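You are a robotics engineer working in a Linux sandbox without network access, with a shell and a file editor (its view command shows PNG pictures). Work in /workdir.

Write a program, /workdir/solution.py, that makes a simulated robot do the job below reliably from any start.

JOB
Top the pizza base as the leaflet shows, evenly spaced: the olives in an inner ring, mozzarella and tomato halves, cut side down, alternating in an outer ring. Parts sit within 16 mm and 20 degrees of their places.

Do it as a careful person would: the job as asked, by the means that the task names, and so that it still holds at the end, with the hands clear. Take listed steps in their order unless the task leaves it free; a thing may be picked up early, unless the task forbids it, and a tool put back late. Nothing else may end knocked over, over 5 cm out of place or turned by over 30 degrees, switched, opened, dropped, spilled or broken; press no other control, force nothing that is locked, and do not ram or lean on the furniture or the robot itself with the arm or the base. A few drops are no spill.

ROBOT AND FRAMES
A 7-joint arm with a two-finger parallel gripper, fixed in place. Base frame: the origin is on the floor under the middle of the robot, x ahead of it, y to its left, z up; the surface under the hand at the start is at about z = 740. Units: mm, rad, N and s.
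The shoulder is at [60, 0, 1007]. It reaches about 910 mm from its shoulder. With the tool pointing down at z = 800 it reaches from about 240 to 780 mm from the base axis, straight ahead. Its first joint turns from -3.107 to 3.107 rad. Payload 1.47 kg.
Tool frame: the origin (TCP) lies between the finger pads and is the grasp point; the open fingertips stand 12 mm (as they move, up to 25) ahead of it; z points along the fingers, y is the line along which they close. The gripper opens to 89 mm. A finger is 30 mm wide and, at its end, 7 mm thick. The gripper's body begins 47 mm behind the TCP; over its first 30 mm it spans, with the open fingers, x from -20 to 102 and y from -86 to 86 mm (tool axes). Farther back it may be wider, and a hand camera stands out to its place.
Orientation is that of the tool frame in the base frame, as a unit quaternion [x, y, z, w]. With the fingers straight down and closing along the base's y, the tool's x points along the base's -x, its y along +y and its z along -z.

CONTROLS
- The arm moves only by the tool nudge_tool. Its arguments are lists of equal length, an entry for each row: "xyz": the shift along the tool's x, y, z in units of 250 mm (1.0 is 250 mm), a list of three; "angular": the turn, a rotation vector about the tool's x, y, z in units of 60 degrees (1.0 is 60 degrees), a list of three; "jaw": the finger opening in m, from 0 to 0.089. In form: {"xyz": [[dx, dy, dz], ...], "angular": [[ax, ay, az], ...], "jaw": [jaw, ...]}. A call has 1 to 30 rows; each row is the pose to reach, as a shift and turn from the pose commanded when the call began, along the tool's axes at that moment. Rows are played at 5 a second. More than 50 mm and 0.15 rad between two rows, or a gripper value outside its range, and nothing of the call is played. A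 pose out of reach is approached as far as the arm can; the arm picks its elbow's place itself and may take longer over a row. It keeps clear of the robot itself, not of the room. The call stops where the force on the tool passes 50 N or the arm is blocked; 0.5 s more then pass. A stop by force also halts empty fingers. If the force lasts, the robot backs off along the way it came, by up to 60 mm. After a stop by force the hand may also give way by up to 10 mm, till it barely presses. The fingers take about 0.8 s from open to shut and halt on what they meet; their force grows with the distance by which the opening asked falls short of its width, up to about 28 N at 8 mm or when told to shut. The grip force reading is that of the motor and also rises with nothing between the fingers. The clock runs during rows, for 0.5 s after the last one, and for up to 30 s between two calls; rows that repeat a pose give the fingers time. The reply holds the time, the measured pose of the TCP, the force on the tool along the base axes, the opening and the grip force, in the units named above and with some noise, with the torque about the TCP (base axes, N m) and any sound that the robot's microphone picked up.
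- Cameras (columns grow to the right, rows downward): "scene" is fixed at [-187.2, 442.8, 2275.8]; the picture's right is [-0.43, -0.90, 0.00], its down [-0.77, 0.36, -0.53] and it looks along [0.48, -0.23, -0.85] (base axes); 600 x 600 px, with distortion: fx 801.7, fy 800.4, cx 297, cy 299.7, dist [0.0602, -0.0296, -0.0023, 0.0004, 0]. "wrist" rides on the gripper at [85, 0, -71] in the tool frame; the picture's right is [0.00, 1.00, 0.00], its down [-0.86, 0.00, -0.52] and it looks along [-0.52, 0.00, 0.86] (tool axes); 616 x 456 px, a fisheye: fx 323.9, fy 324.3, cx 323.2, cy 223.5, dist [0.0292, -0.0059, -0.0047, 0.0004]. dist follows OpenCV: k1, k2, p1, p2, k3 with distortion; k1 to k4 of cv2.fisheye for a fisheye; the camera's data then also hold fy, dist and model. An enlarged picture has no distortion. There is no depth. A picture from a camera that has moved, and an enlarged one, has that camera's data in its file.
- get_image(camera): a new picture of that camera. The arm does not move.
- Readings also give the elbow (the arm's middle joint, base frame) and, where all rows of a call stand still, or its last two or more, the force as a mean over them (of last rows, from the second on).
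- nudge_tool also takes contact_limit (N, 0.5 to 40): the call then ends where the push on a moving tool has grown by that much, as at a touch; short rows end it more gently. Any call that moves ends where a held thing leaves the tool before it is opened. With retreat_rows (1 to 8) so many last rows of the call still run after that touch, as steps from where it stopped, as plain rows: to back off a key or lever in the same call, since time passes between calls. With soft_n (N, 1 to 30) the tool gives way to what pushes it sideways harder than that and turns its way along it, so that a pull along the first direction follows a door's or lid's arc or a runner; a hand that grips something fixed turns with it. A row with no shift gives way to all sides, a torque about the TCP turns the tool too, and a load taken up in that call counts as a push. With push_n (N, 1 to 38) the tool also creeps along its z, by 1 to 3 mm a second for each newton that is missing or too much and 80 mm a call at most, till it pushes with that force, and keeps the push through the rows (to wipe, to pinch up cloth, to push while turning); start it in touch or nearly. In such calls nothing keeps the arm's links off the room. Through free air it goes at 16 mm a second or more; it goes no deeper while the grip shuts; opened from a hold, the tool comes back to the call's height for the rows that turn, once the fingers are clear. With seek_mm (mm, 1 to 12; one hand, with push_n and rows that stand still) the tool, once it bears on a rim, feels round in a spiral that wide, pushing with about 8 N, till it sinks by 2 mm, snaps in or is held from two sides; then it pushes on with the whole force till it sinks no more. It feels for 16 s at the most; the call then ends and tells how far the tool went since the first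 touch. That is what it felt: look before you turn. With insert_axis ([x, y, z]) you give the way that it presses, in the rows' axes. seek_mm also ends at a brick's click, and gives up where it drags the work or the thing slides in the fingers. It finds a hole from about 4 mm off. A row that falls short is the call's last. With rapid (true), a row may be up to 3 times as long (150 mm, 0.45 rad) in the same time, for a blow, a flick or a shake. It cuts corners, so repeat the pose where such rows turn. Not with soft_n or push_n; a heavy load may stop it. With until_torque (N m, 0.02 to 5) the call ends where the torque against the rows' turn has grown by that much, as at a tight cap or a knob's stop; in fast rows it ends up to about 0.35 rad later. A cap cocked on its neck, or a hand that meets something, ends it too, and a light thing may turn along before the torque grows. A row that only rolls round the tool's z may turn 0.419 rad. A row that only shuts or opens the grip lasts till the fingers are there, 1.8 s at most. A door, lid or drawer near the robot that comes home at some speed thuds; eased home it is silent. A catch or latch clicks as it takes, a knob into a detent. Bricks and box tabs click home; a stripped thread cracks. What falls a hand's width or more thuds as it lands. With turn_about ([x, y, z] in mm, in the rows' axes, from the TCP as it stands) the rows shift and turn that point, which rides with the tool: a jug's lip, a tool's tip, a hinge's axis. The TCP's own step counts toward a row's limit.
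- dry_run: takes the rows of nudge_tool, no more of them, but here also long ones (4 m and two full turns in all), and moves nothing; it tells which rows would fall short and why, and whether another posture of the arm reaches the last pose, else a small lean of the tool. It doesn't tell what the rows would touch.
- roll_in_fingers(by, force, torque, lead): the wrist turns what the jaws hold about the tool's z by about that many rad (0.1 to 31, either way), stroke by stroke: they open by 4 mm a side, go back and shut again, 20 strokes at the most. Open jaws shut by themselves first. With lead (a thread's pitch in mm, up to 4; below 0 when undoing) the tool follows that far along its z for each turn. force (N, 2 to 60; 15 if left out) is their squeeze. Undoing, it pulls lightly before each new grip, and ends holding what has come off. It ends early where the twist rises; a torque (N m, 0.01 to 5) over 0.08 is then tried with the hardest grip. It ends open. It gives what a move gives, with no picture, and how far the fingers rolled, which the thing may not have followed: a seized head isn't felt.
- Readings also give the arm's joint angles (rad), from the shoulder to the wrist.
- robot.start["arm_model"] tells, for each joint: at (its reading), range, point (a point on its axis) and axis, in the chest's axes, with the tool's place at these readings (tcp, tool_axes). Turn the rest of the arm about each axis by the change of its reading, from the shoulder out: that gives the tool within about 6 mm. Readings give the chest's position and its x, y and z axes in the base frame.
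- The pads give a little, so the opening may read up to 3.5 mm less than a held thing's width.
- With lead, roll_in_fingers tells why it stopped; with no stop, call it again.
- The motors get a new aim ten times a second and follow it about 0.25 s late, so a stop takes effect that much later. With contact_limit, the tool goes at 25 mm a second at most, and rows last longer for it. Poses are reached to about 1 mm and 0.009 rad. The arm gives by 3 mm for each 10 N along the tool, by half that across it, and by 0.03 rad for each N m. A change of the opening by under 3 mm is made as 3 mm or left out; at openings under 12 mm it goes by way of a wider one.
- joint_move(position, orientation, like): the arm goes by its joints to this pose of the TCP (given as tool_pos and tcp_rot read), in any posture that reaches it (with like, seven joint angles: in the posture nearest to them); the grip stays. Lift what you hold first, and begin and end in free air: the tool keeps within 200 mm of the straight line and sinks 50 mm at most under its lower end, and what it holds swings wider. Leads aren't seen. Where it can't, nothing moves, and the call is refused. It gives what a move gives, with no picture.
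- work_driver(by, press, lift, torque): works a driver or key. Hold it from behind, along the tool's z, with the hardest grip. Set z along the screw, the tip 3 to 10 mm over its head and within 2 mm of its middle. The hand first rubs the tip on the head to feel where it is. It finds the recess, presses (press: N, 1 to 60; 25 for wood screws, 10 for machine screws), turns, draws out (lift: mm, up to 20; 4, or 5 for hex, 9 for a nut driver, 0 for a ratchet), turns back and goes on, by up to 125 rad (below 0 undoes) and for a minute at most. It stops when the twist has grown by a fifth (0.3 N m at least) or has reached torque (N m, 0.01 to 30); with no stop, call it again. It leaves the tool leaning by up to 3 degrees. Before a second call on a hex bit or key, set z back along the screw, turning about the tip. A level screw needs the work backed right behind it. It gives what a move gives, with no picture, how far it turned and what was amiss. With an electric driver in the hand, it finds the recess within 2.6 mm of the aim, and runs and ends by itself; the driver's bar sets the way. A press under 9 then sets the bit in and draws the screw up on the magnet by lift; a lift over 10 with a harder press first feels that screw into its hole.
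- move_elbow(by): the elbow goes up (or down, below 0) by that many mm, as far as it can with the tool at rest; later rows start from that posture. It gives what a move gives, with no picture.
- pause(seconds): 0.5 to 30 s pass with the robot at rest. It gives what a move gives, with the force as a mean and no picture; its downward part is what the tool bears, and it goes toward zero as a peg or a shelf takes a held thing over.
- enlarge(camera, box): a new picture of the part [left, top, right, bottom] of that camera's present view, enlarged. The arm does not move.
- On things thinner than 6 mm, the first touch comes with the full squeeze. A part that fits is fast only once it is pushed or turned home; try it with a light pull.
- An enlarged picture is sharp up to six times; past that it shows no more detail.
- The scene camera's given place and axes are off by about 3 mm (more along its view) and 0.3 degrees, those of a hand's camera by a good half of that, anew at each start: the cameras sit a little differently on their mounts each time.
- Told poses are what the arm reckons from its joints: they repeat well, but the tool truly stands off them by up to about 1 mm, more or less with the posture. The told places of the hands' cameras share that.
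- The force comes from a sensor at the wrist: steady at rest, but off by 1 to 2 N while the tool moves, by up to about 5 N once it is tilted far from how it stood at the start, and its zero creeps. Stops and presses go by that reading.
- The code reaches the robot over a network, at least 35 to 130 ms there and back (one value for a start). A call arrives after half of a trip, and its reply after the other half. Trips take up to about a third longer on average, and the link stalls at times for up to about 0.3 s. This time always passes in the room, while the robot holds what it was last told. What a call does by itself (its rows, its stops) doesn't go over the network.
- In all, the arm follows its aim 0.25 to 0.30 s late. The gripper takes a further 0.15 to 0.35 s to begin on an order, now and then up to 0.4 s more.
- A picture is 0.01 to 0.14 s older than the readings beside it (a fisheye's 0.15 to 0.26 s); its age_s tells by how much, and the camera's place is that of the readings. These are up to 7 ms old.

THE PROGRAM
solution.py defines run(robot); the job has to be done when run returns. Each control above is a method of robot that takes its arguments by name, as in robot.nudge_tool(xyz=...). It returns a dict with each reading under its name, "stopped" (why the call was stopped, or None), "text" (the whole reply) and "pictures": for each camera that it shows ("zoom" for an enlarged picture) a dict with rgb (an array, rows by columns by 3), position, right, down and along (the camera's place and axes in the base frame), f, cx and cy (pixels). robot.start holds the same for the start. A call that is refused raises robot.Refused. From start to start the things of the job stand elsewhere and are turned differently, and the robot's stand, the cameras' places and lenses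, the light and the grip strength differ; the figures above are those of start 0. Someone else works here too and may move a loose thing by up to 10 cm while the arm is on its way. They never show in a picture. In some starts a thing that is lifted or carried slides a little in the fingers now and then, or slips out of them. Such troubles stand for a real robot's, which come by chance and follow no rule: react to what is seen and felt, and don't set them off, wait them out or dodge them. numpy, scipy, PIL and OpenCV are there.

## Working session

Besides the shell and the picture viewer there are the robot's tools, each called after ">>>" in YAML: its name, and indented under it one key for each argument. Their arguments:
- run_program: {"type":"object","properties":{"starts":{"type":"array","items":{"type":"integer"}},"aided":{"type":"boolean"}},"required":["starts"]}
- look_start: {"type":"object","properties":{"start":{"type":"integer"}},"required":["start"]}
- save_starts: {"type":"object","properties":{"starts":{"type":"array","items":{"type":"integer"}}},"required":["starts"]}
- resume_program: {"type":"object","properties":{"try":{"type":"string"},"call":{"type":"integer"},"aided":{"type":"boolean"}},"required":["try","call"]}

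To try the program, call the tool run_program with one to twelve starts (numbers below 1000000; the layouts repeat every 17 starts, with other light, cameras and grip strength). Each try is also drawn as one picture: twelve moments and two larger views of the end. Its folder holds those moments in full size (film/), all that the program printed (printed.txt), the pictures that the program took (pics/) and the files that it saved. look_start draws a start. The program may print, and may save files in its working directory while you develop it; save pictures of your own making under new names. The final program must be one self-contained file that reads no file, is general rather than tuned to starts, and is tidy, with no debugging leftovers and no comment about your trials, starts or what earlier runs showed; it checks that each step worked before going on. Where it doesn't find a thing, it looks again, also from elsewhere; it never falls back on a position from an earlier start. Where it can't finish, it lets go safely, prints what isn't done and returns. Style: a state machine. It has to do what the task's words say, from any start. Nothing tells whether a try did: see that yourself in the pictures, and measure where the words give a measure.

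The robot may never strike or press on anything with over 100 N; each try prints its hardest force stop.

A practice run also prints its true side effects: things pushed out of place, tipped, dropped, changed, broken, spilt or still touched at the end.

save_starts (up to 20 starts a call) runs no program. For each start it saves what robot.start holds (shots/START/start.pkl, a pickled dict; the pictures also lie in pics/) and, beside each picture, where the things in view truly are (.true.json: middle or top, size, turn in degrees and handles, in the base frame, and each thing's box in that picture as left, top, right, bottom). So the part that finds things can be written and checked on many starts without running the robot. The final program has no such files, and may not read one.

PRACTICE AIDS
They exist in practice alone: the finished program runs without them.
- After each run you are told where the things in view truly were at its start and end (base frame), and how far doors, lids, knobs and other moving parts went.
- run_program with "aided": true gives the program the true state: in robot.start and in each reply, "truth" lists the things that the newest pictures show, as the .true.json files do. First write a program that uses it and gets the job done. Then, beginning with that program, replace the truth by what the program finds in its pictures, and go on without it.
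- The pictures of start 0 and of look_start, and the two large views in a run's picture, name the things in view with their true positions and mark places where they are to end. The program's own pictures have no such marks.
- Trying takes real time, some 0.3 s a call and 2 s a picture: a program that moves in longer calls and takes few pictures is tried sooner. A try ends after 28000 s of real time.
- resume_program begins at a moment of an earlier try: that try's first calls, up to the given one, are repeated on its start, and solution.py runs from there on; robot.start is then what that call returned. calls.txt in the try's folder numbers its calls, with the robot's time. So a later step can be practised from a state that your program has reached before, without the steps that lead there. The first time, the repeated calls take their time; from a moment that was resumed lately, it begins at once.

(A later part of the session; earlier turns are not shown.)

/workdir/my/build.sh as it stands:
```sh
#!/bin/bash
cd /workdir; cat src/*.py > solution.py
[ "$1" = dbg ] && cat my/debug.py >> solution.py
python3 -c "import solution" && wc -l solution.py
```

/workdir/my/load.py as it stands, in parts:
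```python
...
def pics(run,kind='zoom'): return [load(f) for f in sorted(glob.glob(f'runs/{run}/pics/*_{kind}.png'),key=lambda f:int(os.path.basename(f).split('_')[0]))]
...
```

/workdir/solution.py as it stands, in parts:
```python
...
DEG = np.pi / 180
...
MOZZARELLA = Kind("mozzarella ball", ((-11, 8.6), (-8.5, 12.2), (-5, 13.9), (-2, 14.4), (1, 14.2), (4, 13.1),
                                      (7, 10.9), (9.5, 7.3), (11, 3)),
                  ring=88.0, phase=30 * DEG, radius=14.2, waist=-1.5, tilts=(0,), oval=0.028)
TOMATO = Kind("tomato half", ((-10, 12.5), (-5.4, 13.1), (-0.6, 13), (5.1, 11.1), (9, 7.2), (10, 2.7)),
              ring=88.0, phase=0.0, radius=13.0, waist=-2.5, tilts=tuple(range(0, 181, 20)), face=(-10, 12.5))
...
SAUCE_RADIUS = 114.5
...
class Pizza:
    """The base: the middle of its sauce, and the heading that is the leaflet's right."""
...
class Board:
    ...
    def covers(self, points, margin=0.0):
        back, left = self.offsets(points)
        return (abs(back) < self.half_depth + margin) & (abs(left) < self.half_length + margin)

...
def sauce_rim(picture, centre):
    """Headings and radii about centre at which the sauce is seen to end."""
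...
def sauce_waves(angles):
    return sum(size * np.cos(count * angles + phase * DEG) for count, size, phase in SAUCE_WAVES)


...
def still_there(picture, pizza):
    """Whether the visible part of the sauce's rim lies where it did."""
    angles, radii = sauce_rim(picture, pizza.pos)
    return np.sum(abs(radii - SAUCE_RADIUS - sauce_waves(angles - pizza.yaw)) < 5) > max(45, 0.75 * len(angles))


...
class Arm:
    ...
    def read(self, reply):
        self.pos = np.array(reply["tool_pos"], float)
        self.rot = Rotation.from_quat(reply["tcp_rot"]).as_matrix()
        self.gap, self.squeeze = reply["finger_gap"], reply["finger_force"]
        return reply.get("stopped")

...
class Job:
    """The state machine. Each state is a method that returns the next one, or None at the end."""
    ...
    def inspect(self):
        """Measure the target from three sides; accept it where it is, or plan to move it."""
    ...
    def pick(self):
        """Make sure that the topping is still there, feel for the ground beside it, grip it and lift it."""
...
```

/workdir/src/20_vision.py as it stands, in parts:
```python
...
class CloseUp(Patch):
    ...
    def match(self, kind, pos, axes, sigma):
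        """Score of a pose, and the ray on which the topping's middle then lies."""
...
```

```bash
cd /workdir; cat runs/015_start3/printed.txt | cut -c1-170
```

```text
taken
pause 1.1
OBJ m 29.2 gap 28.5 sq 5.1 w 28.9
T m V0 short 0.9  1.4:-0.1/2.5 2.5:-0.1/2.5 3.5:-0.1/2.0    w change -0.2 sq 6.8
T m V1 short 0.9  2.4:+0.0/3.3 3.5:+0.0/2.5    w change 0.1 sq 7.7
T m V2 short 0.9  2.6:+0.6/0.1 3.7:+0.6/0.0    w change -0.0 sq 7.2
T m V3 short 0.9  1.0:-0.6/13.4 2.0:+2.6/0.1 3.1:-0.3/0.0    w change -1.3 sq 4.1
T m V0 short 0.9  1.3:-1.9/22.4 2.4:-0.3/1.0 3.4:-0.3/1.5    w change -0.2 sq 5.4
T m V1 short 0.9  2.6:-0.1/1.9 3.6:-0.1/2.0    w change -0.5 sq 7.3
T m V2 short 0.9  2.9:+0.4/2.8 3.9:+0.4/2.8    w change -0.0 sq 7.2
T m V3 short 0.9  1.0:+0.1/3.1 2.0:+0.1/2.9 3.1:+0.1/2.7    w change 0.0 sq 7.2
mozzarella ball: the fingers closed on nothing
OBJ o 18.9 gap 17.9 sq 5.8 w 18.4
T o V0 short 0.9  1.4:-2.7/22.1 2.4:-0.8/0.0 3.5:-0.8/0.1    w change -1.5 sq 10.4
T o V1 short 0.9  2.4:-0.6/2.7 3.4:-0.6/2.4    w change -0.2 sq 7.9
T o V2 short 0.9  3.2:-0.4/3.8    w change 0.0 sq 8.0
T o V3 short 0.9  1.2:-0.4/2.2 2.2:-0.4/2.1 3.3:-0.4/1.3    w change -0.0 sq 7.7
T o V0 short 0.9  1.4:-0.3/1.8 2.5:-0.3/2.4 3.6:-0.3/1.6    w change 0.0 sq 7.8
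T o V1 short 0.9  2.6:-0.3/2.3 3.7:-0.3/1.8    w change -0.0 sq 7.7
T o V2 short 0.9  3.1:-0.3/4.0    w change 0.0 sq 7.9
T o V3 short 0.9  1.2:-0.4/2.4 2.3:-0.4/2.5 3.3:-0.4/2.4    w change 0.0 sq 8.0
olive: the fingers closed on nothing
OBJ m 29.5 gap 28.2 sq 3.3 w 28.5
T m V0 short 0.9 stopped in row 1: the held thing left the tool; th 2.1:+2.2/1.6 3.2:-0.3/1.0    w change -2.2 sq 0.5
T m V1 short 0.9  3.3:+1.0/3.1    w change 0.7 sq 9.3
T m V2 short 0.9  3.2:-0.1/2.5    w change -0.3 sq 5.4
T m V3 short 0.9  2.1:-1.0/22.9 3.2:+0.2/3.1    w change -0.1 sq 7.7
T m V0 short 0.9  1.4:+0.4/2.6 2.5:+0.4/2.8 3.5:+0.4/2.7    w change 0.0 sq 7.8
T m V1 short 0.9  2.6:-0.3/3.2 3.6:-0.3/3.2    w change -0.2 sq 5.7
T m V2 short 0.9  3.2:-0.5/3.8    w change -0.0 sq 8.8
T m V3 short 0.9 stopped in row 1: the held thing left the tool; th 2.3:-0.1/1.2 3.4:-0.1/0.9    w change -0.1 sq 7.7
mozzarella ball: the fingers closed on nothing
OBJ m 28.3 gap 28.2 sq 6.5 w 28.7
T m V0 short 0.9  1.4:-2.5/20.7 2.4:-0.2/0.1 3.5:-0.2/0.0    w change -1.2 sq 4.3
T m V1 short 0.9 stopped in row 8: the held thing left the tool; th 2.1:+6.3/1.3 3.1:-0.4/0.7    w change -1.0 sq 4.4
T m V2 short 0.9  3.8:-0.4/7.7    w change -0.1 sq 6.6
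T m V3 short 0.9  1.2:-0.2/2.9 2.3:-0.2/2.9 3.3:-0.2/3.0    w change -0.2 sq 7.5
T m V0 short 0.9  1.4:-0.0/2.7 2.5:-0.0/2.8 3.5:-0.0/2.9    w change 0.0 sq 7.8
T m V1 short 0.9  2.4:-0.1/1.9 3.5:-0.1/1.8    w change -0.0 sq 7.2
T m V2 short 0.9  2.7:+0.7/0.0 3.7:+0.7/0.0    w change 0.0 sq 7.3
T m V3 short 0.9  1.2:-0.0/2.3 2.3:-0.0/2.6 3.4:-0.0/2.9    w change -0.0 sq 7.0
mozzarella ball: the fingers closed on nothing
OBJ o 19.0 gap 17.9 sq 5.2 w 18.3
T o V0 short 0.9  1.4:-1.7/26.2 2.4:-0.4/0.1 3.5:-0.4/0.1    w change -0.6 sq 5.0
T o V1 short 0.9  2.8:-0.1/1.8 3.8:-0.1/2.2    w change 0.2 sq 7.5
T o V2 short 0.9  2.6:+0.3/0.0 3.7:+0.3/0.1    w change -0.7 sq 7.4
T o V3 short 0.9  2.0:-0.6/0.0 3.1:+0.1/1.7    w change 0.1 sq 8.0
T o V0 short 0.9  1.4:+0.0/2.2 2.4:+0.0/1.8 3.5:+0.0/2.1    w change -0.0 sq 7.6
T o V1 short 0.9  2.8:+0.1/2.1 3.8:+0.1/1.9    w change 0.0 sq 7.8
T o V2 short 0.9  3.2:-0.6/3.9    w change -0.2 sq 9.5
T o V3 short 0.9  1.0:+0.2/3.4 2.0:+0.2/2.6 3.1:+0.2/2.7    w change 0.0 sq 10.1
olive: the fingers closed on nothing
OBJ m 29.2 gap 28.5 sq 4.9 w 28.9
T m V0 short 0.9  1.4:-0.1/2.1 2.5:-0.1/1.6 3.5:-0.1/2.3    w change 0.0 sq 5.5
T m V1 short 0.9  2.6:-0.2/2.1 3.7:-0.2/2.5    w change -0.2 sq 7.1
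T m V2 short 0.9 stopped in row 10: the held thing left the tool; t 3.4:+8.3/1.2    w change -1.2 sq 5.0
T m V3 short 0.9  1.0:-0.7/12.3 2.1:-0.4/2.3 3.1:-0.4/2.1    w change -0.9 sq 6.2
T m V0 short 0.9  1.4:+0.5/3.2 2.4:+0.5/2.5 3.5:+0.5/2.7    w change 0.2 sq 8.2
T m V1 short 0.9  2.5:+0.3/2.8 3.5:+0.3/3.0    w change -0.1 sq 6.6
T m V2 short 0.9  2.8:+0.1/4.4 3.9:+0.1/3.9    w change 0.2 sq 8.7
T m V3 short 0.9  1.0:-0.7/8.6 2.1:-0.0/1.9 3.1:-0.0/1.4    w change -0.5 sq 10.1
mozzarella ball: the fingers closed on nothing
```

```bash
cd /workdir; cat runs/013_start*/printed.txt | grep -B5 -A3 "short 1.[89].*ODD\|short 2.*ODD" | cut -c1-120; python3 - <<'E'
import re,numpy as np
for s in (1,3):
    R=[]
    for l in open(f'/workdir/runs/013_start{s}/printed.txt'):
        m=re.match(r'T (\w) rows (\d) short (\S+) pre (\S+) \((\S+)\) step (\S+) gap (\S+) sq (\S+) dt (\S+) (ODD)?',l)
        if m: R.append((float(m[3]),m[1],int(m[2]),float(m[7]),float(m[8]),float(m[9]),m[10] or '',float(m[6])))
    print('start',s)
    print('; '.join('%.1f %s%d e%.1f F%.1f dt%.1f%s'%(r[0],r[1],r[2],r[0]+r[3],r[4],r[5],' ODD' if r[6] else '') for r in sorted(R)))
E
```

```text
olive: the fingers closed on nothing
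OBJ m 29.4 gap 28.5 sq 3.2 w 28.8
T m rows 3 short 1.2 pre 4.8 (5.1) step 6.4 gap -0.3 sq 1.8 dt 1.5  
T m rows 3 short 1.4 pre 2.0 (2.0) step 3.4 gap -0.7 sq 1.8 dt 1.3  
T m rows 1 short 1.1 pre 3.7 (4.0) step 5.2 gap -0.3 sq 0.8 dt 1.3  
T m rows 3 short 1.9 pre 3.5 (3.6) step 5.5 gap -0.3 sq 1.8 dt 2.2 ODD stopped in row 3: the held thing left th
     then 5.1 1.1
     then -0.7 2.3
     then -0.7 2.1
--
     then -1.8 0.1
     then -1.8 0.0
olive: the fingers closed on nothing
OBJ t 26.2 gap 25.6 sq 7.8 w 26.2
T t rows 3 short 2.5 pre 4.1 (3.9) step 6.4 gap -0.4 sq 6.3 dt 2.1  
T t rows 1 short 1.8 pre 5.1 (5.1) step 7.0 gap -0.6 sq 10.7 dt 1.2 ODD 
     then -0.4 5.0
     then -0.4 5.6
     then -0.4 5.4
--
mozzarella ball: the fingers closed on nothing
OBJ t 26.4 gap 25.9 sq 6.3 w 26.4
T t rows 3 short 1.8 pre 3.0 (2.7) step 4.5 gap -0.2 sq 4.1 dt 1.6  
T t rows 3 short 2.3 pre 4.0 (4.3) step 6.6 gap -0.5 sq 4.8 dt 1.6  
T t rows 3 short 2.1 pre 2.6 (2.1) step 4.2 gap -0.5 sq 3.7 dt 2.4  
T t rows 3 short 2.2 pre 4.7 (5.0) step 7.2 gap +2.7 sq 2.0 dt 2.2 ODD stopped in row 3: the held thing left th
     then 0.8 0.0
     then -2.4 0.5
     then -2.4 0.6
--
T m rows 3 short 1.0 pre 5.2 (4.7) step 5.7 gap -0.1 sq 2.0 dt 1.4  
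T m rows 3 short 1.0 pre 2.3 (2.8) step 3.8 gap -0.1 sq 2.7 dt 1.2  
T m rows 1 short 2.3 pre 5.5 (5.7) step 8.0 gap -0.4 sq 3.7 dt 1.3  
T m rows 3 short 1.5 pre 3.1 (3.1) step 4.6 gap -0.1 sq 3.0 dt 1.6  
T m rows 3 short 1.9 pre 4.9 (5.0) step 6.9 gap -0.4 sq 4.8 dt 1.4  
T m rows 1 short 2.3 pre 3.1 (2.8) step 5.1 gap +1.2 sq 1.5 dt 2.3 ODD stopped in row 1: the held thing left th
     then -1.4 2.7
     then -1.4 2.4
     then -1.4 2.9
start 1
0.6 t1 e0.7 F2.9 dt1.5; 0.7 m1 e-0.1 F14.2 dt1.1 ODD; 0.7 t3 e9.8 F0.7 dt2.0 ODD; 0.8 o1 e1.0 F0.1 dt1.1; 0.9 o3 e9.9 F0.1 dt2.1 ODD; 0.9 t1 e0.3 F9.5 dt1.1 ODD; 1.0 m3 e0.5 F0.7 dt1.7; 1.0 o1 e0.0 F16.3 dt1.3 ODD; 1.0 o3 e1.0 F2.7 dt1.9; 1.0 o3 e1.0 F2.8 dt1.7; 1.0 t1 e1.1 F2.6 dt1.5; 1.0 t3 e1.1 F1.9 dt1.7; 1.1 m1 e0.8 F0.8 dt1.3; 1.1 m1 e1.0 F0.5 dt1.1; 1.1 m1 e5.5 F1.7 dt1.9 ODD; 1.1 m3 e0.6 F1.7 dt1.3; 1.1 t1 e1.2 F1.9 dt1.1; 1.2 m1 e0.8 F1.0 dt1.5; 1.2 m3 e0.9 F1.8 dt1.5; 1.2 o1 e1.0 F2.4 dt1.3; 1.2 t1 e1.0 F2.9 dt1.3; 1.2 t1 e1.3 F3.0 dt1.3; 1.3 t3 e1.4 F2.6 dt1.6; 1.4 m1 e7.5 F1.4 dt2.1 ODD; 1.4 m3 e0.7 F1.8 dt1.3; 1.4 m3 e1.2 F2.5 dt1.7; 1.4 o3 e4.3 F1.9 dt2.6 ODD; 1.4 t1 e1.5 F2.1 dt1.3; 1.5 o1 e1.2 F2.2 dt1.3; 1.5 o3 e1.2 F2.7 dt1.5; 1.5 o3 e1.5 F3.1 dt1.5; 1.6 m1 e1.6 F3.1 dt1.3; 1.6 t1 e1.3 F3.3 dt2.0; 1.6 t1 e1.7 F2.3 dt1.1; 1.6 t3 e1.4 F3.5 dt1.3; 1.6 t3 e1.7 F2.5 dt1.7; 1.7 m1 e1.7 F2.1 dt1.1; 1.8 m1 e1.8 F3.1 dt1.3; 1.8 m1 e1.8 F3.7 dt1.3; 1.8 o1 e1.8 F3.4 dt1.1; 1.8 o3 e1.8 F2.6 dt1.4; 1.8 t3 e1.5 F3.3 dt1.5; 1.9 m3 e1.6 F1.8 dt2.2 ODD; 1.9 o1 e1.5 F4.8 dt1.1; 1.9 o3 e1.5 F3.6 dt1.5; 1.9 t3 e2.0 F2.4 dt1.7; 1.9 t3 e2.0 F3.3 dt1.6; 2.0 m1 e1.1 F3.4 dt1.3; 2.1 m1 e1.2 F3.2 dt1.2; 2.1 o1 e1.4 F3.5 dt1.3; 2.1 o1 e1.7 F4.3 dt1.3; 2.1 o3 e1.7 F4.4 dt1.8; 2.1 t3 e1.9 F3.3 dt1.5; 2.2 m1 e1.7 F2.2 dt1.3; 2.2 o3 e1.8 F4.4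 dt1.7; 2.2 t3 e2.0 F4.2 dt1.7; 2.3 m1 e1.8 F2.6 dt1.3; 2.3 o1 e1.9 F4.1 dt1.3; 2.3 o1 e1.9 F4.2 dt1.1; 2.3 o1 e1.9 F4.4 dt1.1; 2.3 o3 e1.9 F4.1 dt1.7; 2.3 t1 e2.0 F4.5 dt1.3; 2.4 o1 e2.0 F4.1 dt1.2; 2.4 o1 e2.0 F4.6 dt1.3; 2.4 o3 e2.0 F4.2 dt1.7; 2.4 t3 e2.2 F3.9 dt1.6; 2.5 m1 e2.1 F3.9 dt1.3; 2.5 m3 e2.1 F4.3 dt1.5; 2.5 o1 e2.1 F4.6 dt1.3; 2.5 t1 e2.2 F3.5 dt1.1; 2.5 t3 e2.3 F4.2 dt1.7; 2.6 t1 e2.3 F4.4 dt1.0
start 3
0.7 m1 e-0.7 F15.6 dt1.0 ODD; 0.9 o3 e9.5 F0.1 dt2.2 ODD; 1.0 m3 e0.9 F2.0 dt1.4; 1.0 m3 e0.9 F2.7 dt1.2; 1.0 o3 e8.7 F0.1 dt2.4 ODD; 1.1 m1 e2.8 F0.7 dt1.9 ODD; 1.1 m3 e10.1 F0.1 dt2.0 ODD; 1.1 o1 e0.9 F3.1 dt1.2; 1.2 o1 e0.4 F15.6 dt1.4 ODD; 1.2 t3 e9.4 F0.0 dt2.2 ODD; 1.4 m3 e1.2 F2.6 dt1.2; 1.4 o3 e0.9 F3.7 dt1.5; 1.5 m3 e1.4 F3.0 dt1.6; 1.6 o1 e1.1 F5.8 dt1.2; 1.7 m1 e1.3 F3.0 dt1.2; 1.8 m1 e1.4 F3.5 dt1.2; 1.8 o1 e1.4 F4.2 dt1.3; 1.8 t1 e1.2 F10.7 dt1.2 ODD; 1.8 t3 e1.6 F4.1 dt1.6; 1.9 m3 e1.5 F4.8 dt1.4; 1.9 o1 e1.5 F6.3 dt1.4; 1.9 o3 e1.6 F4.7 dt1.4; 2.1 o1 e1.7 F6.0 dt2.1; 2.1 o1 e1.8 F5.6 dt1.0; 2.1 t3 e1.6 F3.7 dt2.4; 2.2 o1 e1.9 F7.8 dt1.4; 2.2 t3 e4.9 F2.0 dt2.2 ODD; 2.3 m1 e1.9 F3.7 dt1.3; 2.3 m1 e3.5 F1.5 dt2.3 ODD; 2.3 o1 e1.9 F5.6 dt1.0; 2.3 o1 e2.0 F7.4 dt1.3; 2.3 t3 e1.8 F4.8 dt1.6; 2.4 o1 e2.0 F7.1 dt1.2; 2.4 o1 e2.0 F7.8 dt1.2; 2.4 o3 e2.0 F7.8 dt1.6; 2.5 o1 e2.0 F7.2 dt1.3; 2.5 o1 e2.1 F7.1 dt1.1; 2.5 t3 e2.1 F6.3 dt2.1
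```

```bash
cd /workdir; cat > my/exp_jaw.py <<'E'


def run(robot):
    job = Job(robot); arm = job.arm
    rng = np.random.default_rng(2)
    def jaw(op, rows=1):
        arm.jaw = op
        r = robot.nudge_tool(xyz=[[0,0,0]]*rows, angular=[[0,0,0]]*rows, jaw=[op/1000]*rows)
        arm.read(r)
        return r
    def grip(width):
        kind = job.target.kind.name[0]
        w = dict(t=26.1, m=28.65, o=18.45)[kind]
        print('OBJ', kind, round(width, 1))
        for n in range(36):
            short = (2.6, 2.9, 3.2)[n % 3]; pre = (4, 10)[n // 3 % 2]
            a = jaw(w + pre); b = jaw(w - short, 3)
            odd = b['stopped'] or b['finger_force'] > 11 or b['finger_gap'] > w + 1.2 or b['finger_gap'] < w - short + 0.6
            print('T', kind, 'short %.1f pre %d gap %+.1f sq %.1f dt %.1f' % (short, pre, b['finger_gap'] - w, b['finger_force'], b['time_s'] - a['time_s']), 'ODD' if odd else '', (b['stopped'] or '')[:40])
        if kind == 't':
            for short in (3.6, 4, 4.4, 4.8, 5.2):
                jaw(w + 5); b = jaw(w - short, 3); robot.pause(seconds=3)
                jaw(w + 5); c = jaw(w - 3.2, 3)
                print('D short %.1f gap %+.1f sq %.1f then gap %+.1f sq %.1f' % (short, b['finger_gap'] - w, b['finger_force'], c['finger_gap'] - w, c['finger_force']))
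                if c['finger_gap'] < w - 1.3: break
        return False
    arm.grip = grip
    state = job.begin
    while state != job.choose: state = state()
    todo = sorted([p for p in job.loose if p.score > 0.5 and job.board.covers(p.pos, -30)], key=lambda p: rng.random())
    job.step = TOMATO
    for part in [p for p in todo if p.kind is TOMATO][:2] + [p for p in todo if p.kind is MOZZARELLA][:2]:
        job.target = part
        if job.inspect() == job.pick: job.pick()
E
cat src/*.py my/exp_jaw.py > solution.py; python3 -c "import solution"
```

```text
(no output)
```

>>> run_program:
  starts: [3,4]
  aided: true

```text
start 3: the program ran to its end; ended at 617 s after 400 calls; force stops 0; side effects: none; picture: runs/016_start3/film.png
truly, at the start (base frame, mm): pizza base middle [655.0, -120.0, 764.0], turned -90.0 degrees; black olive middle [627.0, -339.0, 767.0], turned -90.0 degrees; black olive middle [623.0, -398.0, 767.0], turned -23.0 degrees; black olive middle [627.0, -459.0, 767.0], turned 44.0 degrees; black olive middle [683.0, -341.0, 767.0], turned 111.0 degrees; black olive middle [687.0, -402.0, 767.0], turned 178.0 degrees; black olive middle [684.0, -459.0, 767.0], turned -115.0 degrees; mozzarella ball middle [705.0, 220.0, 769.0], turned -90.0 degrees; mozzarella ball middle [701.0, 162.0, 769.0], turned -23.0 degrees; mozzarella ball middle [705.0, 101.0, 769.0], turned 44.0 degrees; mozzarella ball middle [761.0, 219.0, 769.0], turned 111.0 degrees; mozzarella ball middle [765.0, 158.0, 769.0], turned 178.0 degrees; mozzarella ball middle [761.0, 101.0, 769.0], turned -115.0 degrees; cherry tomato half middle [549.0, 220.0, 768.0], turned -90.0 degrees; cherry tomato half middle [473.0, 166.0, 750.0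], turned 122.0 degrees; cherry tomato half middle [478.0, 114.0, 750.0], turned 64.0 degrees
truly, at the end (base frame, mm): pizza base middle [655.0, -120.0, 764.0], turned -90.0 degrees; black olive middle [627.0, -339.0, 767.0], turned -90.0 degrees; black olive middle [623.0, -398.0, 767.0], turned -23.0 degrees; black olive middle [627.0, -459.0, 767.0], turned 44.0 degrees; black olive middle [683.0, -341.0, 767.0], turned 111.0 degrees; black olive middle [687.0, -402.0, 767.0], turned 178.0 degrees; black olive middle [684.0, -459.0, 767.0], turned -115.0 degrees; mozzarella ball middle [704.0, 220.0, 769.0], turned -91.0 degrees; mozzarella ball middle [701.0, 162.0, 769.0], turned -23.0 degrees; mozzarella ball middle [705.0, 101.0, 769.0], turned 46.0 degrees; mozzarella ball middle [761.0, 219.0, 769.0], turned 111.0 degrees; mozzarella ball middle [765.0, 158.0, 769.0], turned 178.0 degrees; mozzarella ball middle [761.0, 101.0, 769.0], turned -115.0 degrees; cherry tomato half middle [549.0, 220.0, 768.0], turned -90.0 degrees; cherry tomato half middle [478.0, 114.0, 750.0], turned 64.0 degrees; cherry tomato half middle [604.0, 220.0, 768.0], turned 111.0 degrees
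4 gap -0.4 sq 7.4 dt 1.6  
T m short 2.6 pre 10 gap -0.4 sq 7.3 dt 2.0  
T m short 2.9 pre 10 gap -0.4 sq 7.4 dt 1.6  
T m short 3.2 pre 10 gap -0.4 sq 7.3 dt 2.2  
T m short 2.6 pre 4 gap -0.4 sq 6.7 dt 1.6  
T m short 2.9 pre 4 gap -0.4 sq 5.9 dt 1.4  
T m short 3.2 pre 4 gap -0.4 sq 7.1 dt 1.7  
T m short 2.6 pre 10 gap -0.4 sq 5.6 dt 2.1  
T m short 2.9 pre 10 gap -0.4 sq 6.9 dt 1.8  
T m short 3.2 pre 10 gap -0.4 sq 7.8 dt 2.2  
T m short 2.6 pre 4 gap -0.4 sq 6.1 dt 2.2  
T m short 2.9 pre 4 gap -0.4 sq 6.9 dt 1.6  
T m short 3.2 pre 4 gap -0.4 sq 7.3 dt 1.7  
T m short 2.6 pre 10 gap -0.4 sq 7.2 dt 1.6  
T m short 2.9 pre 10 gap -0.4 sq 6.7 dt 1.6  
T m short 3.2 pre 10 gap -0.4 sq 7.2 dt 1.7  
mozzarella ball: the fingers closed on nothing
OBJ m 28.9
T m short 2.6 pre 4 gap -1.1 sq 5.7 dt 1.6  
T m short 2.9 pre 4 gap -1.1 sq 6.2 dt 2.4  
T m short 3.2 pre 4 gap -1.1 sq 6.9 dt 1.8  
T m short 2.6 pre 10 gap -0.4 sq 4.4 dt 1.6  
T m short 2.9 pre 10 gap -1.1 sq 5.5 dt 1.6  
T m short 3.2 pre 10 gap -1.1 sq 5.6 dt 1.6  
T m short 2.6 pre 4 gap -0.4 sq 3.4 dt 1.6  
T m short 2.9 pre 4 gap -1.1 sq 4.8 dt 1.6  
T m short 3.2 pre 4 gap -1.1 sq 6.4 dt 1.7  
T m short 2.6 pre 10 gap -0.4 sq 4.1 dt 1.6  
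T m short 2.9 pre 10 gap -1.1 sq 5.2 dt 1.6  
T m short 3.2 pre 10 gap -1.1 sq 5.4 dt 1.7  
T m short 2.6 pre 4 gap -0.4 sq 3.7 dt 1.6  
T m short 2.9 pre 4 gap -1.1 sq 5.0 dt 1.7  
T m short 3.2 pre 4 gap -1.1 sq 4.7 dt 1.6  
T m short 2.6 pre 10 gap -0.4 sq 3.8 dt 1.6  
T m short 2.9 pre 10 gap -1.1 sq 3.9 dt 1.8  
T m short 3.2 pre 10 gap -1.1 sq 6.7 dt 1.8  
T m short 2.6 pre 4 gap -1.1 sq 4.2 dt 1.6  
T m short 2.9 pre 4 gap -1.1 sq 5.5 dt 1.8  
T m short 3.2 pre 4 gap -1.1 sq 5.6 dt 1.5  
T m short 2.6 pre 10 gap -0.4 sq 3.6 dt 1.6  
T m short 2.9 pre 10 gap -1.1 sq 5.9 dt 1.6  
T m short 3.2 pre 10 gap -1.1 sq 6.0 dt 2.2  
T m short 2.6 pre 4 gap -1.1 sq 4.3 dt 1.8  
T m short 2.9 pre 4 gap -1.1 sq 5.5 dt 2.3  
T m short 3.2 pre 4 gap -1.1 sq 6.7 dt 1.8  
T m short 2.6 pre 10 gap -1.1 sq 4.5 dt 1.6  
T m short 2.9 pre 10 gap -1.1 sq 5.5 dt 1.8  
T m short 3.2 pre 10 gap -1.1 sq 6.2 dt 1.8  
T m short 2.6 pre 4 gap -1.1 sq 4.4 dt 1.6  
T m short 2.9 pre 4 gap -2.4 sq 9.3 dt 2.1 ODD 
T m short 3.2 pre 4 gap -1.8 sq 3.6 dt 1.6  
T m short 2.6 pre 10 gap +5.2 sq 1.6 dt 2.0 ODD stopped in row 3: the held thing left th
T m short 2.9 pre 10 gap -1.8 sq 2.4 dt 1.9  
T m short 3.2 pre 10 gap -1.8 sq 2.3 dt 1.6  
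mozzarella ball: the fingers closed on nothing

start 4: the program ran to its end; ended at 600 s after 405 calls; force stops 0; side effects: none; picture: runs/016_start4/film.png
truly, at the start (base frame, mm): pizza base middle [605.0, -70.0, 764.0], turned -90.0 degrees; black olive middle [577.0, -289.0, 767.0], turned -90.0 degrees; black olive middle [573.0, -348.0, 767.0], turned -23.0 degrees; black olive middle [577.0, -409.0, 767.0], turned 44.0 degrees; black olive middle [633.0, -291.0, 767.0], turned 111.0 degrees; black olive middle [637.0, -352.0, 767.0], turned 178.0 degrees; black olive middle [634.0, -409.0, 767.0], turned -115.0 degrees; mozzarella ball middle [655.0, 270.0, 769.0], turned -90.0 degrees; mozzarella ball middle [651.0, 212.0, 769.0], turned -23.0 degrees; mozzarella ball middle [655.0, 151.0, 769.0], turned 44.0 degrees; mozzarella ball middle [711.0, 269.0, 769.0], turned 111.0 degrees; mozzarella ball middle [715.0, 208.0, 769.0], turned 178.0 degrees; mozzarella ball middle [711.0, 151.0, 769.0], turned -115.0 degrees; cherry tomato half middle [431.0, 262.0, 756.0], turned -166.0 degrees; cherry tomato half middle [475.0, 196.0, 768.0], turned -90.0 degrees; cherry tomato half middle [430.0, 121.0, 756.0], turned -49.0 degrees
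truly, at the end (base frame, mm): pizza base middle [605.0, -70.0, 764.0], turned -90.0 degrees; black olive middle [577.0, -289.0, 767.0], turned -90.0 degrees; black olive middle [573.0, -348.0, 767.0], turned -23.0 degrees; black olive middle [577.0, -409.0, 767.0], turned 44.0 degrees; black olive middle [633.0, -291.0, 767.0], turned 111.0 degrees; black olive middle [637.0, -352.0, 767.0], turned 178.0 degrees; black olive middle [634.0, -409.0, 767.0], turned -115.0 degrees; mozzarella ball middle [655.0, 270.0, 769.0], turned -90.0 degrees; mozzarella ball middle [651.0, 212.0, 769.0], turned -23.0 degrees; mozzarella ball middle [656.0, 150.0, 769.0], turned 43.0 degrees; mozzarella ball middle [711.0, 269.0, 769.0], turned 111.0 degrees; mozzarella ball middle [715.0, 208.0, 769.0], turned 178.0 degrees; mozzarella ball middle [711.0, 152.0, 769.0], turned -115.0 degrees; cherry tomato half middle [430.0, 262.0, 756.0], turned -164.0 degrees; cherry tomato half middle [475.0, 196.0, 768.0], turned -90.0 degrees; cherry tomato half middle [430.0, 122.0, 756.0], turned -50.0 degrees
 4 gap -0.3 sq 4.7 dt 1.4  
T m short 3.2 pre 4 gap -0.3 sq 7.5 dt 1.6  
T m short 2.6 pre 10 gap -0.3 sq 4.5 dt 1.6  
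T m short 2.9 pre 10 gap -0.3 sq 5.2 dt 1.6  
T m short 3.2 pre 10 gap -0.6 sq 7.3 dt 1.8  
T m short 2.6 pre 4 gap -0.3 sq 4.7 dt 1.6  
T m short 2.9 pre 4 gap -0.3 sq 5.0 dt 1.6  
T m short 3.2 pre 4 gap -0.6 sq 7.4 dt 1.6  
T m short 2.6 pre 10 gap -0.3 sq 4.8 dt 1.6  
T m short 2.9 pre 10 gap -0.3 sq 5.5 dt 1.8  
T m short 3.2 pre 10 gap -0.6 sq 7.5 dt 1.6  
T m short 2.6 pre 4 gap -0.3 sq 4.5 dt 1.6  
T m short 2.9 pre 4 gap -0.3 sq 5.4 dt 1.4  
T m short 3.2 pre 4 gap -0.6 sq 7.1 dt 1.4  
T m short 2.6 pre 10 gap -0.3 sq 4.3 dt 1.6  
T m short 2.9 pre 10 gap -0.3 sq 5.3 dt 1.6  
T m short 3.2 pre 10 gap -0.6 sq 6.7 dt 1.6  
mozzarella ball: the fingers closed on nothing
OBJ m 29.5
T m short 2.6 pre 4 gap -0.6 sq 2.5 dt 1.6  
T m short 2.9 pre 4 gap -0.6 sq 4.1 dt 1.4  
T m short 3.2 pre 4 gap -1.0 sq 4.8 dt 1.6  
T m short 2.6 pre 10 gap -0.6 sq 3.9 dt 1.6  
T m short 2.9 pre 10 gap -0.6 sq 5.1 dt 1.6  
T m short 3.2 pre 10 gap -0.6 sq 5.6 dt 1.6  
T m short 2.6 pre 4 gap -0.6 sq 3.8 dt 1.4  
T m short 2.9 pre 4 gap -0.6 sq 4.6 dt 1.4  
T m short 3.2 pre 4 gap -0.6 sq 5.6 dt 1.6  
T m short 2.6 pre 10 gap -0.6 sq 3.5 dt 1.6  
T m short 2.9 pre 10 gap -0.6 sq 5.6 dt 1.6  
T m short 3.2 pre 10 gap -1.0 sq 5.5 dt 1.6  
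T m short 2.6 pre 4 gap -0.6 sq 4.3 dt 1.4  
T m short 2.9 pre 4 gap -0.6 sq 4.9 dt 1.6  
T m short 3.2 pre 4 gap -0.6 sq 5.6 dt 1.6  
T m short 2.6 pre 10 gap -0.6 sq 3.7 dt 1.6  
T m short 2.9 pre 10 gap -1.0 sq 5.0 dt 1.6  
T m short 3.2 pre 10 gap -1.0 sq 5.5 dt 1.6  
T m short 2.6 pre 4 gap -0.6 sq 3.0 dt 1.6  
T m short 2.9 pre 4 gap -0.6 sq 5.4 dt 1.6  
T m short 3.2 pre 4 gap -0.6 sq 5.6 dt 1.6  
T m short 2.6 pre 10 gap -0.6 sq 3.9 dt 1.6  
T m short 2.9 pre 10 gap -0.6 sq 4.8 dt 1.6  
T m short 3.2 pre 10 gap -1.0 sq 4.6 dt 1.6  
T m short 2.6 pre 4 gap -0.6 sq 3.8 dt 1.6  
T m short 2.9 pre 4 gap -0.6 sq 4.5 dt 1.6  
T m short 3.2 pre 4 gap -1.0 sq 5.1 dt 1.6  
T m short 2.6 pre 10 gap -0.6 sq 3.5 dt 1.6  
T m short 2.9 pre 10 gap -0.6 sq 4.4 dt 1.6  
T m short 3.2 pre 10 gap -0.6 sq 5.0 dt 1.6  
T m short 2.6 pre 4 gap -0.6 sq 3.6 dt 1.6  
T m short 2.9 pre 4 gap -0.6 sq 4.4 dt 1.6  
T m short 3.2 pre 4 gap -0.6 sq 4.9 dt 1.6  
T m short 2.6 pre 10 gap -0.6 sq 3.8 dt 1.5  
T m short 2.9 pre 10 gap -0.6 sq 4.3 dt 1.7  
T m short 3.2 pre 10 gap -1.0 sq 5.2 dt 1.6  
mozzarella ball: the fingers closed on nothing
```

```bash
cd /workdir; python3 - <<'E'
import re,numpy as np,glob,collections
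for f in sorted(glob.glob('/workdir/runs/016_*/printed.txt')):
    print(f); D=collections.defaultdict(list); o=0
    for l in open(f):
        if l.startswith('OBJ'): o+=1
        if 'ODD' in l or l[0] in 'DO': print('  ',l.strip())
        m=re.match(r'T (\w) short (\S+) pre (\S+) gap (\S+) sq (\S+) dt (\S+)',l)
        if m: D[o,m[1],m[2],m[3]].append((float(m[4]),float(m[5])))
    for k,v in sorted(D.items()): print(k,' '.join('%+.1f/%.1f'%x for x in v))
E
```

```text
/workdir/runs/016_start3/printed.txt
   OBJ t 26.2
   D short 3.6 gap -1.1 sq 7.2 then gap -1.1 sq 7.1
   D short 4.0 gap -1.8 sq 10.0 then gap -1.1 sq 6.4
   D short 4.4 gap -1.8 sq 9.1 then gap -1.1 sq 6.8
   D short 4.8 gap -2.1 sq 11.1 then gap -1.8 sq 6.5
   OBJ t 26.2
   D short 3.6 gap -1.1 sq 7.2 then gap -1.1 sq 5.8
   D short 4.0 gap -1.8 sq 10.1 then gap -1.1 sq 7.2
   D short 4.4 gap -1.8 sq 10.2 then gap -1.1 sq 6.9
   D short 4.8 gap -1.8 sq 12.6 then gap -1.1 sq 7.1
   D short 5.2 gap -2.1 sq 13.1 then gap -1.1 sq 5.7
   OBJ m 29.2
   OBJ m 28.9
   T m short 2.9 pre 4 gap -2.4 sq 9.3 dt 2.1 ODD
   T m short 2.6 pre 10 gap +5.2 sq 1.6 dt 2.0 ODD stopped in row 3: the held thing left th
(1, 't', '2.6', '10') -0.8/4.4 -0.8/4.3 -0.8/4.3 -0.8/4.3 -0.8/4.1 -0.8/4.4
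(1, 't', '2.6', '4') -1.1/5.5 -0.8/4.0 -0.8/4.5 -0.8/3.4 -0.8/4.4 -0.8/4.3
(1, 't', '2.9', '10') -1.1/5.1 -1.1/4.9 -1.1/5.0 -1.1/5.0 -1.1/5.4 -1.1/5.1
(1, 't', '2.9', '4') -1.1/6.1 -1.1/4.7 -1.1/5.1 -1.1/4.9 -1.1/4.5 -1.1/4.8
(1, 't', '3.2', '10') -1.1/7.2 -1.1/7.2 -1.1/7.3 -1.1/6.7 -1.1/7.2 -1.1/6.2
(1, 't', '3.2', '4') -1.1/7.5 -1.1/7.4 -1.1/6.9 -1.1/6.3 -1.1/6.9 -1.1/6.6
(2, 't', '2.6', '10') -0.8/4.3 -0.8/3.9 -0.8/4.5 -0.8/4.4 -0.8/4.6 -0.8/4.1
(2, 't', '2.6', '4') -0.8/5.0 -1.1/5.7 -0.8/3.6 -0.8/4.6 -1.1/5.5 -0.8/3.4
(2, 't', '2.9', '10') -1.1/5.3 -1.1/5.2 -1.1/4.8 -1.1/4.4 -1.1/5.5 -1.1/5.4
(2, 't', '2.9', '4') -0.8/4.9 -1.1/6.0 -1.1/5.4 -1.1/5.2 -1.1/5.7 -1.1/5.1
(2, 't', '3.2', '10') -1.1/5.5 -1.1/7.1 -1.1/6.4 -1.1/5.2 -1.1/6.9 -1.1/7.3
(2, 't', '3.2', '4') -1.1/7.2 -1.1/5.8 -1.1/6.6 -1.1/6.8 -1.1/5.7 -1.1/7.6
(3, 'm', '2.6', '10') -0.4/6.8 -0.4/6.6 -0.1/5.1 -0.4/7.3 -0.4/5.6 -0.4/7.2
(3, 'm', '2.6', '4') -0.4/6.9 -0.4/6.3 -0.4/7.2 -0.4/7.1 -0.4/6.7 -0.4/6.1
(3, 'm', '2.9', '10') -0.4/5.7 -0.4/7.3 -0.4/7.2 -0.4/7.4 -0.4/6.9 -0.4/6.7
(3, 'm', '2.9', '4') -0.4/6.4 -0.4/7.0 -0.4/6.0 -0.4/7.1 -0.4/5.9 -0.4/6.9
(3, 'm', '3.2', '10') -0.4/7.3 -0.4/7.2 -0.4/7.3 -0.4/7.3 -0.4/7.8 -0.4/7.2
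(3, 'm', '3.2', '4') -0.4/7.2 -0.4/6.9 -0.4/8.7 -0.4/7.4 -0.4/7.1 -0.4/7.3
(4, 'm', '2.6', '10') -0.4/4.4 -0.4/4.1 -0.4/3.8 -0.4/3.6 -1.1/4.5 +5.2/1.6
(4, 'm', '2.6', '4') -1.1/5.7 -0.4/3.4 -0.4/3.7 -1.1/4.2 -1.1/4.3 -1.1/4.4
(4, 'm', '2.9', '10') -1.1/5.5 -1.1/5.2 -1.1/3.9 -1.1/5.9 -1.1/5.5 -1.8/2.4
(4, 'm', '2.9', '4') -1.1/6.2 -1.1/4.8 -1.1/5.0 -1.1/5.5 -1.1/5.5 -2.4/9.3
(4, 'm', '3.2', '10') -1.1/5.6 -1.1/5.4 -1.1/6.7 -1.1/6.0 -1.1/6.2 -1.8/2.3
(4, 'm', '3.2', '4') -1.1/6.9 -1.1/6.4 -1.1/4.7 -1.1/5.6 -1.1/6.7 -1.8/3.6
/workdir/runs/016_start4/printed.txt
   OBJ t 26.2
   D short 3.6 gap -0.9 sq 5.5 then gap -0.9 sq 5.6
   D short 4.0 gap -1.3 sq 7.4 then gap -1.3 sq 6.6
   D short 4.4 gap -1.3 sq 8.3 then gap -0.9 sq 5.1
   D short 4.8 gap -1.3 sq 9.1 then gap -0.9 sq 4.9
   D short 5.2 gap -1.6 sq 10.5 then gap -0.9 sq 4.7
   OBJ t 26.3
   D short 3.6 gap -1.3 sq 6.4 then gap -0.9 sq 6.2
   D short 4.0 gap -1.3 sq 7.6 then gap -1.3 sq 6.3
   D short 4.4 gap -1.3 sq 7.6 then gap -0.9 sq 4.7
   D short 4.8 gap -1.3 sq 8.7 then gap -0.9 sq 4.9
   D short 5.2 gap -1.3 sq 9.2 then gap -0.9 sq 4.5
   OBJ m 29.2
   OBJ m 29.5
(1, 't', '2.6', '10') -0.9/4.2 -0.9/3.9 -0.9/3.6 -0.9/3.3 -0.9/3.8 -0.9/3.5
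(1, 't', '2.6', '4') -0.9/3.8 -0.9/3.0 -0.9/3.9 -0.9/3.9 -0.9/3.6 -0.9/3.7
(1, 't', '2.9', '10') -0.9/5.0 -0.9/5.1 -0.9/5.1 -0.9/5.4 -0.9/4.4 -0.9/4.8
(1, 't', '2.9', '4') -0.9/5.1 -0.9/5.0 -0.9/4.6 -0.9/5.1 -0.9/4.7 -0.9/5.1
(1, 't', '3.2', '10') -0.9/5.1 -0.9/5.0 -0.9/5.7 -0.9/5.6 -0.9/5.1 -0.9/5.1
(1, 't', '3.2', '4') -0.9/5.4 -0.9/5.0 -0.9/5.3 -0.9/5.3 -0.9/4.8 -0.9/5.0
(2, 't', '2.6', '10') -0.9/3.6 -0.9/3.9 -0.9/3.8 -0.9/3.3 -0.9/3.6 -0.9/3.5
(2, 't', '2.6', '4') -0.6/3.8 -0.9/3.4 -0.9/3.5 -0.9/3.6 -0.9/3.4 -0.9/3.5
(2, 't', '2.9', '10') -0.9/4.7 -0.9/5.2 -0.9/5.1 -0.9/4.7 -0.9/4.5 -0.9/5.0
(2, 't', '2.9', '4') -0.9/4.8 -0.9/5.2 -0.9/4.8 -0.9/4.3 -0.9/4.7 -0.9/4.9
(2, 't', '3.2', '10') -0.9/5.3 -0.9/4.9 -0.9/5.3 -0.9/5.1 -0.9/5.4 -0.9/4.9
(2, 't', '3.2', '4') -0.9/5.4 -0.9/5.1 -0.9/5.2 -0.9/5.3 -0.9/5.1 -0.9/5.4
(3, 'm', '2.6', '10') -0.3/5.8 -0.3/4.1 -0.3/3.9 -0.3/4.5 -0.3/4.8 -0.3/4.3
(3, 'm', '2.6', '4') -0.3/5.1 -0.3/4.2 -0.3/4.2 -0.3/4.7 -0.3/4.7 -0.3/4.5
(3, 'm', '2.9', '10') -0.3/5.5 -0.3/5.6 -0.3/4.7 -0.3/5.2 -0.3/5.5 -0.3/5.3
(3, 'm', '2.9', '4') -0.3/5.6 -0.3/5.1 -0.3/4.8 -0.3/4.7 -0.3/5.0 -0.3/5.4
(3, 'm', '3.2', '10') -0.6/7.5 -0.6/6.8 -0.3/6.8 -0.6/7.3 -0.6/7.5 -0.6/6.7
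(3, 'm', '3.2', '4') -0.3/5.0 -0.3/6.7 -0.6/7.3 -0.3/7.5 -0.6/7.4 -0.6/7.1
(4, 'm', '2.6', '10') -0.6/3.9 -0.6/3.5 -0.6/3.7 -0.6/3.9 -0.6/3.5 -0.6/3.8
(4, 'm', '2.6', '4') -0.6/2.5 -0.6/3.8 -0.6/4.3 -0.6/3.0 -0.6/3.8 -0.6/3.6
(4, 'm', '2.9', '10') -0.6/5.1 -0.6/5.6 -1.0/5.0 -0.6/4.8 -0.6/4.4 -0.6/4.3
(4, 'm', '2.9', '4') -0.6/4.1 -0.6/4.6 -0.6/4.9 -0.6/5.4 -0.6/4.5 -0.6/4.4
(4, 'm', '3.2', '10') -0.6/5.6 -1.0/5.5 -1.0/5.5 -1.0/4.6 -0.6/5.0 -1.0/5.2
(4, 'm', '3.2', '4') -1.0/4.8 -0.6/5.6 -0.6/5.6 -0.6/5.6 -1.0/5.1 -0.6/4.9
```

```bash
cd /workdir; cat my/load.py; for r in 011_start1 011_start2 011_start9 011_start0; do echo $r; grep -n -B1 "pizza has moved" runs/$r/printed.txt | grep "\[carry\]" | tr '\n' ' '; echo; grep -c "^\[carry\]" runs/$r/printed.txt; done; ls runs/011_start2/pics | head -30; ls runs/011_start2/pics | wc -l
```

```text
import json,glob,cv2,numpy as np,os
def load(f):
    p=json.load(open(f[:-4]+'.json')); p={k:(np.array(v) if isinstance(v,list) else v) for k,v in p.items()}
    p['rgb']=cv2.imread(f)[...,::-1].copy(); p['file']=f; return p
def pics(run,kind='zoom'): return [load(f) for f in sorted(glob.glob(f'runs/{run}/pics/*_{kind}.png'),key=lambda f:int(os.path.basename(f).split('_')[0]))]
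def centre(p,z=768):
    h,w=p['rgb'].shape[:2]
    ray=np.array([(w/2-p['cx'])/p['f'],(h/2-p['cy'])/p['f'],1])@np.array([p['right'],p['down'],p['along']])
    return p['position']+ray*(z-p['position'][2])/ray[2]
011_start1
100-[carry] #152 t=253 real=289  363-[carry] #548 t=911 real=970  382-[carry] #579 t=972 real=1043  403-[carry] #612 t=1038 real=1124  456-[carry] #693 t=1190 real=1277  478-[carry] #727 t=1258 real=1352  498-[carry] #759 t=1324 real=1420  518-[carry] #791 t=1388 real=1488  538-[carry] #823 t=1451 real=1557  560-[carry] #857 t=1518 real=1628  580-[carry] #889 t=1582 real=1693  610-[carry] #931 t=1661 real=1775  632-[carry] #965 t=1727 real=1848  652-[carry] #997 t=1789 real=1909  674-[carry] #1031 t=1855 real=1978  698-[carry] #1067 t=1924 real=2054  722-[carry] #1103 t=1995 real=2131  746-[carry] #1139 t=2063 real=2206  
37
011_start2
125-[carry] #187 t=300 real=347  148-[carry] #222 t=366 real=414  226-[carry] #376 t=642 real=744  
9
011_start9

21
011_start0

20
000_scene.json
000_scene.png
000_wrist.json
000_wrist.png
002_scene.json
002_scene.png
003_wrist.json
003_wrist.png
007_scene.json
007_scene.png
008_zoom.json
008_zoom.png
009_zoom.json
009_zoom.png
010_zoom.json
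010_zoom.png
014_zoom.json
014_zoom.png
016_zoom.json
016_zoom.png
019_zoom.json
019_zoom.png
021_zoom.json
021_zoom.png
025_zoom.json
025_zoom.png
038_wrist.json
038_wrist.png
045_zoom.json
045_zoom.png
280
```

```bash
cd /workdir; my/build.sh dbg; cat > my/t_still.py <<'E'
import sys; sys.path[:0]=['.','my']
from solution import *
from load import *
for run,pz in (('011_start1',Pizza(np.array([605.,-20,765]),-90*DEG)),('011_start2',Pizza(np.array([605.,-70,765]),-90*DEG)),('011_start9',None),('011_start0',Pizza(np.array([646.,31,765]),18*DEG))):
    if pz is None: continue
    print(run)
    for p in pics(run,'wrist')[2:]:
        a,r=sauce_rim(p,pz.pos); res=r-SAUCE_RADIUS-sauce_waves(a-pz.yaw)
        print(' ',p['file'][-14:],p['position'].round(),len(a),np.sum(abs(res)<5),'med %.1f'%np.median(res) if len(a) else '', still_there(p,pz))
E
python3 my/t_still.py
```

```text
1236 solution.py
011_start1
  /038_wrist.png [713. -80. 903.] 298 266 med 3.1 True
  /072_wrist.png [646.   3. 903.] 216 186 med 1.3 True
  /107_wrist.png [721.  47. 905.] 244 244 med 3.3 True
  /143_wrist.png [644. -39. 902.] 219 179 med 2.2 True
  /185_wrist.png [ 607. -146.  903.] 298 269 med 2.7 True
  /226_wrist.png [ 607. -146.  902.] 298 283 med 2.6 True
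  /258_wrist.png [607. 114. 904.] 261 242 med 2.9 True
  /290_wrist.png [618. 100. 914.] 213 213 med 3.1 True
  /325_wrist.png [765. -15. 914.] 258 231 med 1.8 True
  /357_wrist.png [697. 130. 902.] 227 226 med 2.4 True
  /392_wrist.png [605. -17. 904.] 188 180 med 1.0 True
  /425_wrist.png [ 700. -164.  903.] 269 251 med 2.2 True
  /457_wrist.png [638. -43. 902.] 174 152 med 0.4 True
  /487_wrist.png [692.  70. 903.] 167 166 med 3.3 True
  /516_wrist.png [ 693. -106.  902.] 211 143 med 2.4 False
  /548_wrist.png [ 573. -136.  902.] 201 117 med 2.6 False
  /576_wrist.png [604. -16. 903.] 163 140 med 0.3 True
  /604_wrist.png [725.  11. 902.] 186 112 med 2.7 False
  /635_wrist.png [725.  12. 904.] 189 121 med 2.8 False
  /669_wrist.png [726.  12. 904.] 194 119 med 3.5 False
  /701_wrist.png [727. -47. 904.] 155 152 med 3.5 True
  /753_wrist.png [726.  11. 902.] 187 117 med 2.8 False
  /787_wrist.png [726.  12. 904.] 197 129 med 3.0 False
  /820_wrist.png [725.  12. 904.] 191 120 med 3.5 False
  /852_wrist.png [726.  13. 903.] 190 136 med 2.9 False
  /884_wrist.png [726.  12. 902.] 185 114 med 3.1 False
  /918_wrist.png [726.  12. 902.] 188 109 med 3.1 False
  /950_wrist.png [725.  11. 904.] 187 111 med 2.8 False
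  /992_wrist.png [725.  10. 904.] 185 103 med 3.1 False
  1026_wrist.png [725.  14. 905.] 193 119 med 3.3 False
  1058_wrist.png [726.  11. 902.] 183 121 med 2.8 False
  1092_wrist.png [726.  12. 902.] 183 96 med 3.6 False
  1128_wrist.png [726.  12. 901.] 184 116 med 3.4 False
  1164_wrist.png [726.  12. 903.] 190 123 med 3.0 False
  1200_wrist.png [726.  12. 903.] 189 123 med 2.7 False
  1236_wrist.png [ 756. -105.  903.] 227 223 med 2.2 True
011_start2
  /038_wrist.png [ 711. -128.  901.] 302 226 med -1.9 False
  /074_wrist.png [642. -46. 902.] 227 149 med -3.7 False
  /115_wrist.png [ 605. -198.  902.] 299 299 med -2.5 True
  /153_wrist.png [ 605. -122.  885.] 215 206 med -2.5 True
  /186_wrist.png [ 685. -120.  904.] 278 166 med -4.1 False
  /224_wrist.png [ 524. -121.  902.] 281 166 med -4.1 False
  /262_wrist.png [ 525. -123.  902.] 285 218 med -3.6 True
  /300_wrist.png [ 517. -134.  886.] 274 208 med -3.9 True
  /423_wrist.png [ 757. -152.  903.] 282 178 med -1.1 False
011_start0
  /035_wrist.png [738. -51. 904.] 304 300 med 1.9 True
  /072_wrist.png [684.  44. 902.] 225 221 med 2.5 True
  /110_wrist.png [676.   2. 903.] 228 226 med 1.8 True
  /154_wrist.png [771.  72. 903.] 302 302 med 2.2 True
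  /189_wrist.png [673. 156. 903.] 278 275 med 1.4 True
  /221_wrist.png [618. -98. 903.] 302 302 med 2.4 True
  /253_wrist.png [658. 124. 933.] 265 265 med 1.3 True
  /284_wrist.png [618.  60. 926.] 207 207 med 2.3 True
  /319_wrist.png [643. -13. 926.] 203 203 med 2.4 True
  /357_wrist.png [768. 106. 914.] 266 264 med 1.2 True
  /388_wrist.png [802.   8. 915.] 240 240 med 1.4 True
  /418_wrist.png [ 685. -137.  904.] 263 263 med 1.8 True
  /449_wrist.png [711. -73. 902.] 225 220 med 2.6 True
  /477_wrist.png [774. -84. 903.] 248 248 med 1.4 True
  /505_wrist.png [637. 154. 902.] 143 143 med 1.2 True
  /533_wrist.png [747.  99. 902.] 173 173 med 1.0 True
  /776_wrist.png [642.  30. 903.] 192 184 med 2.2 True
  /883_wrist.png [809.  84. 904.] 233 232 med 1.3 True
```

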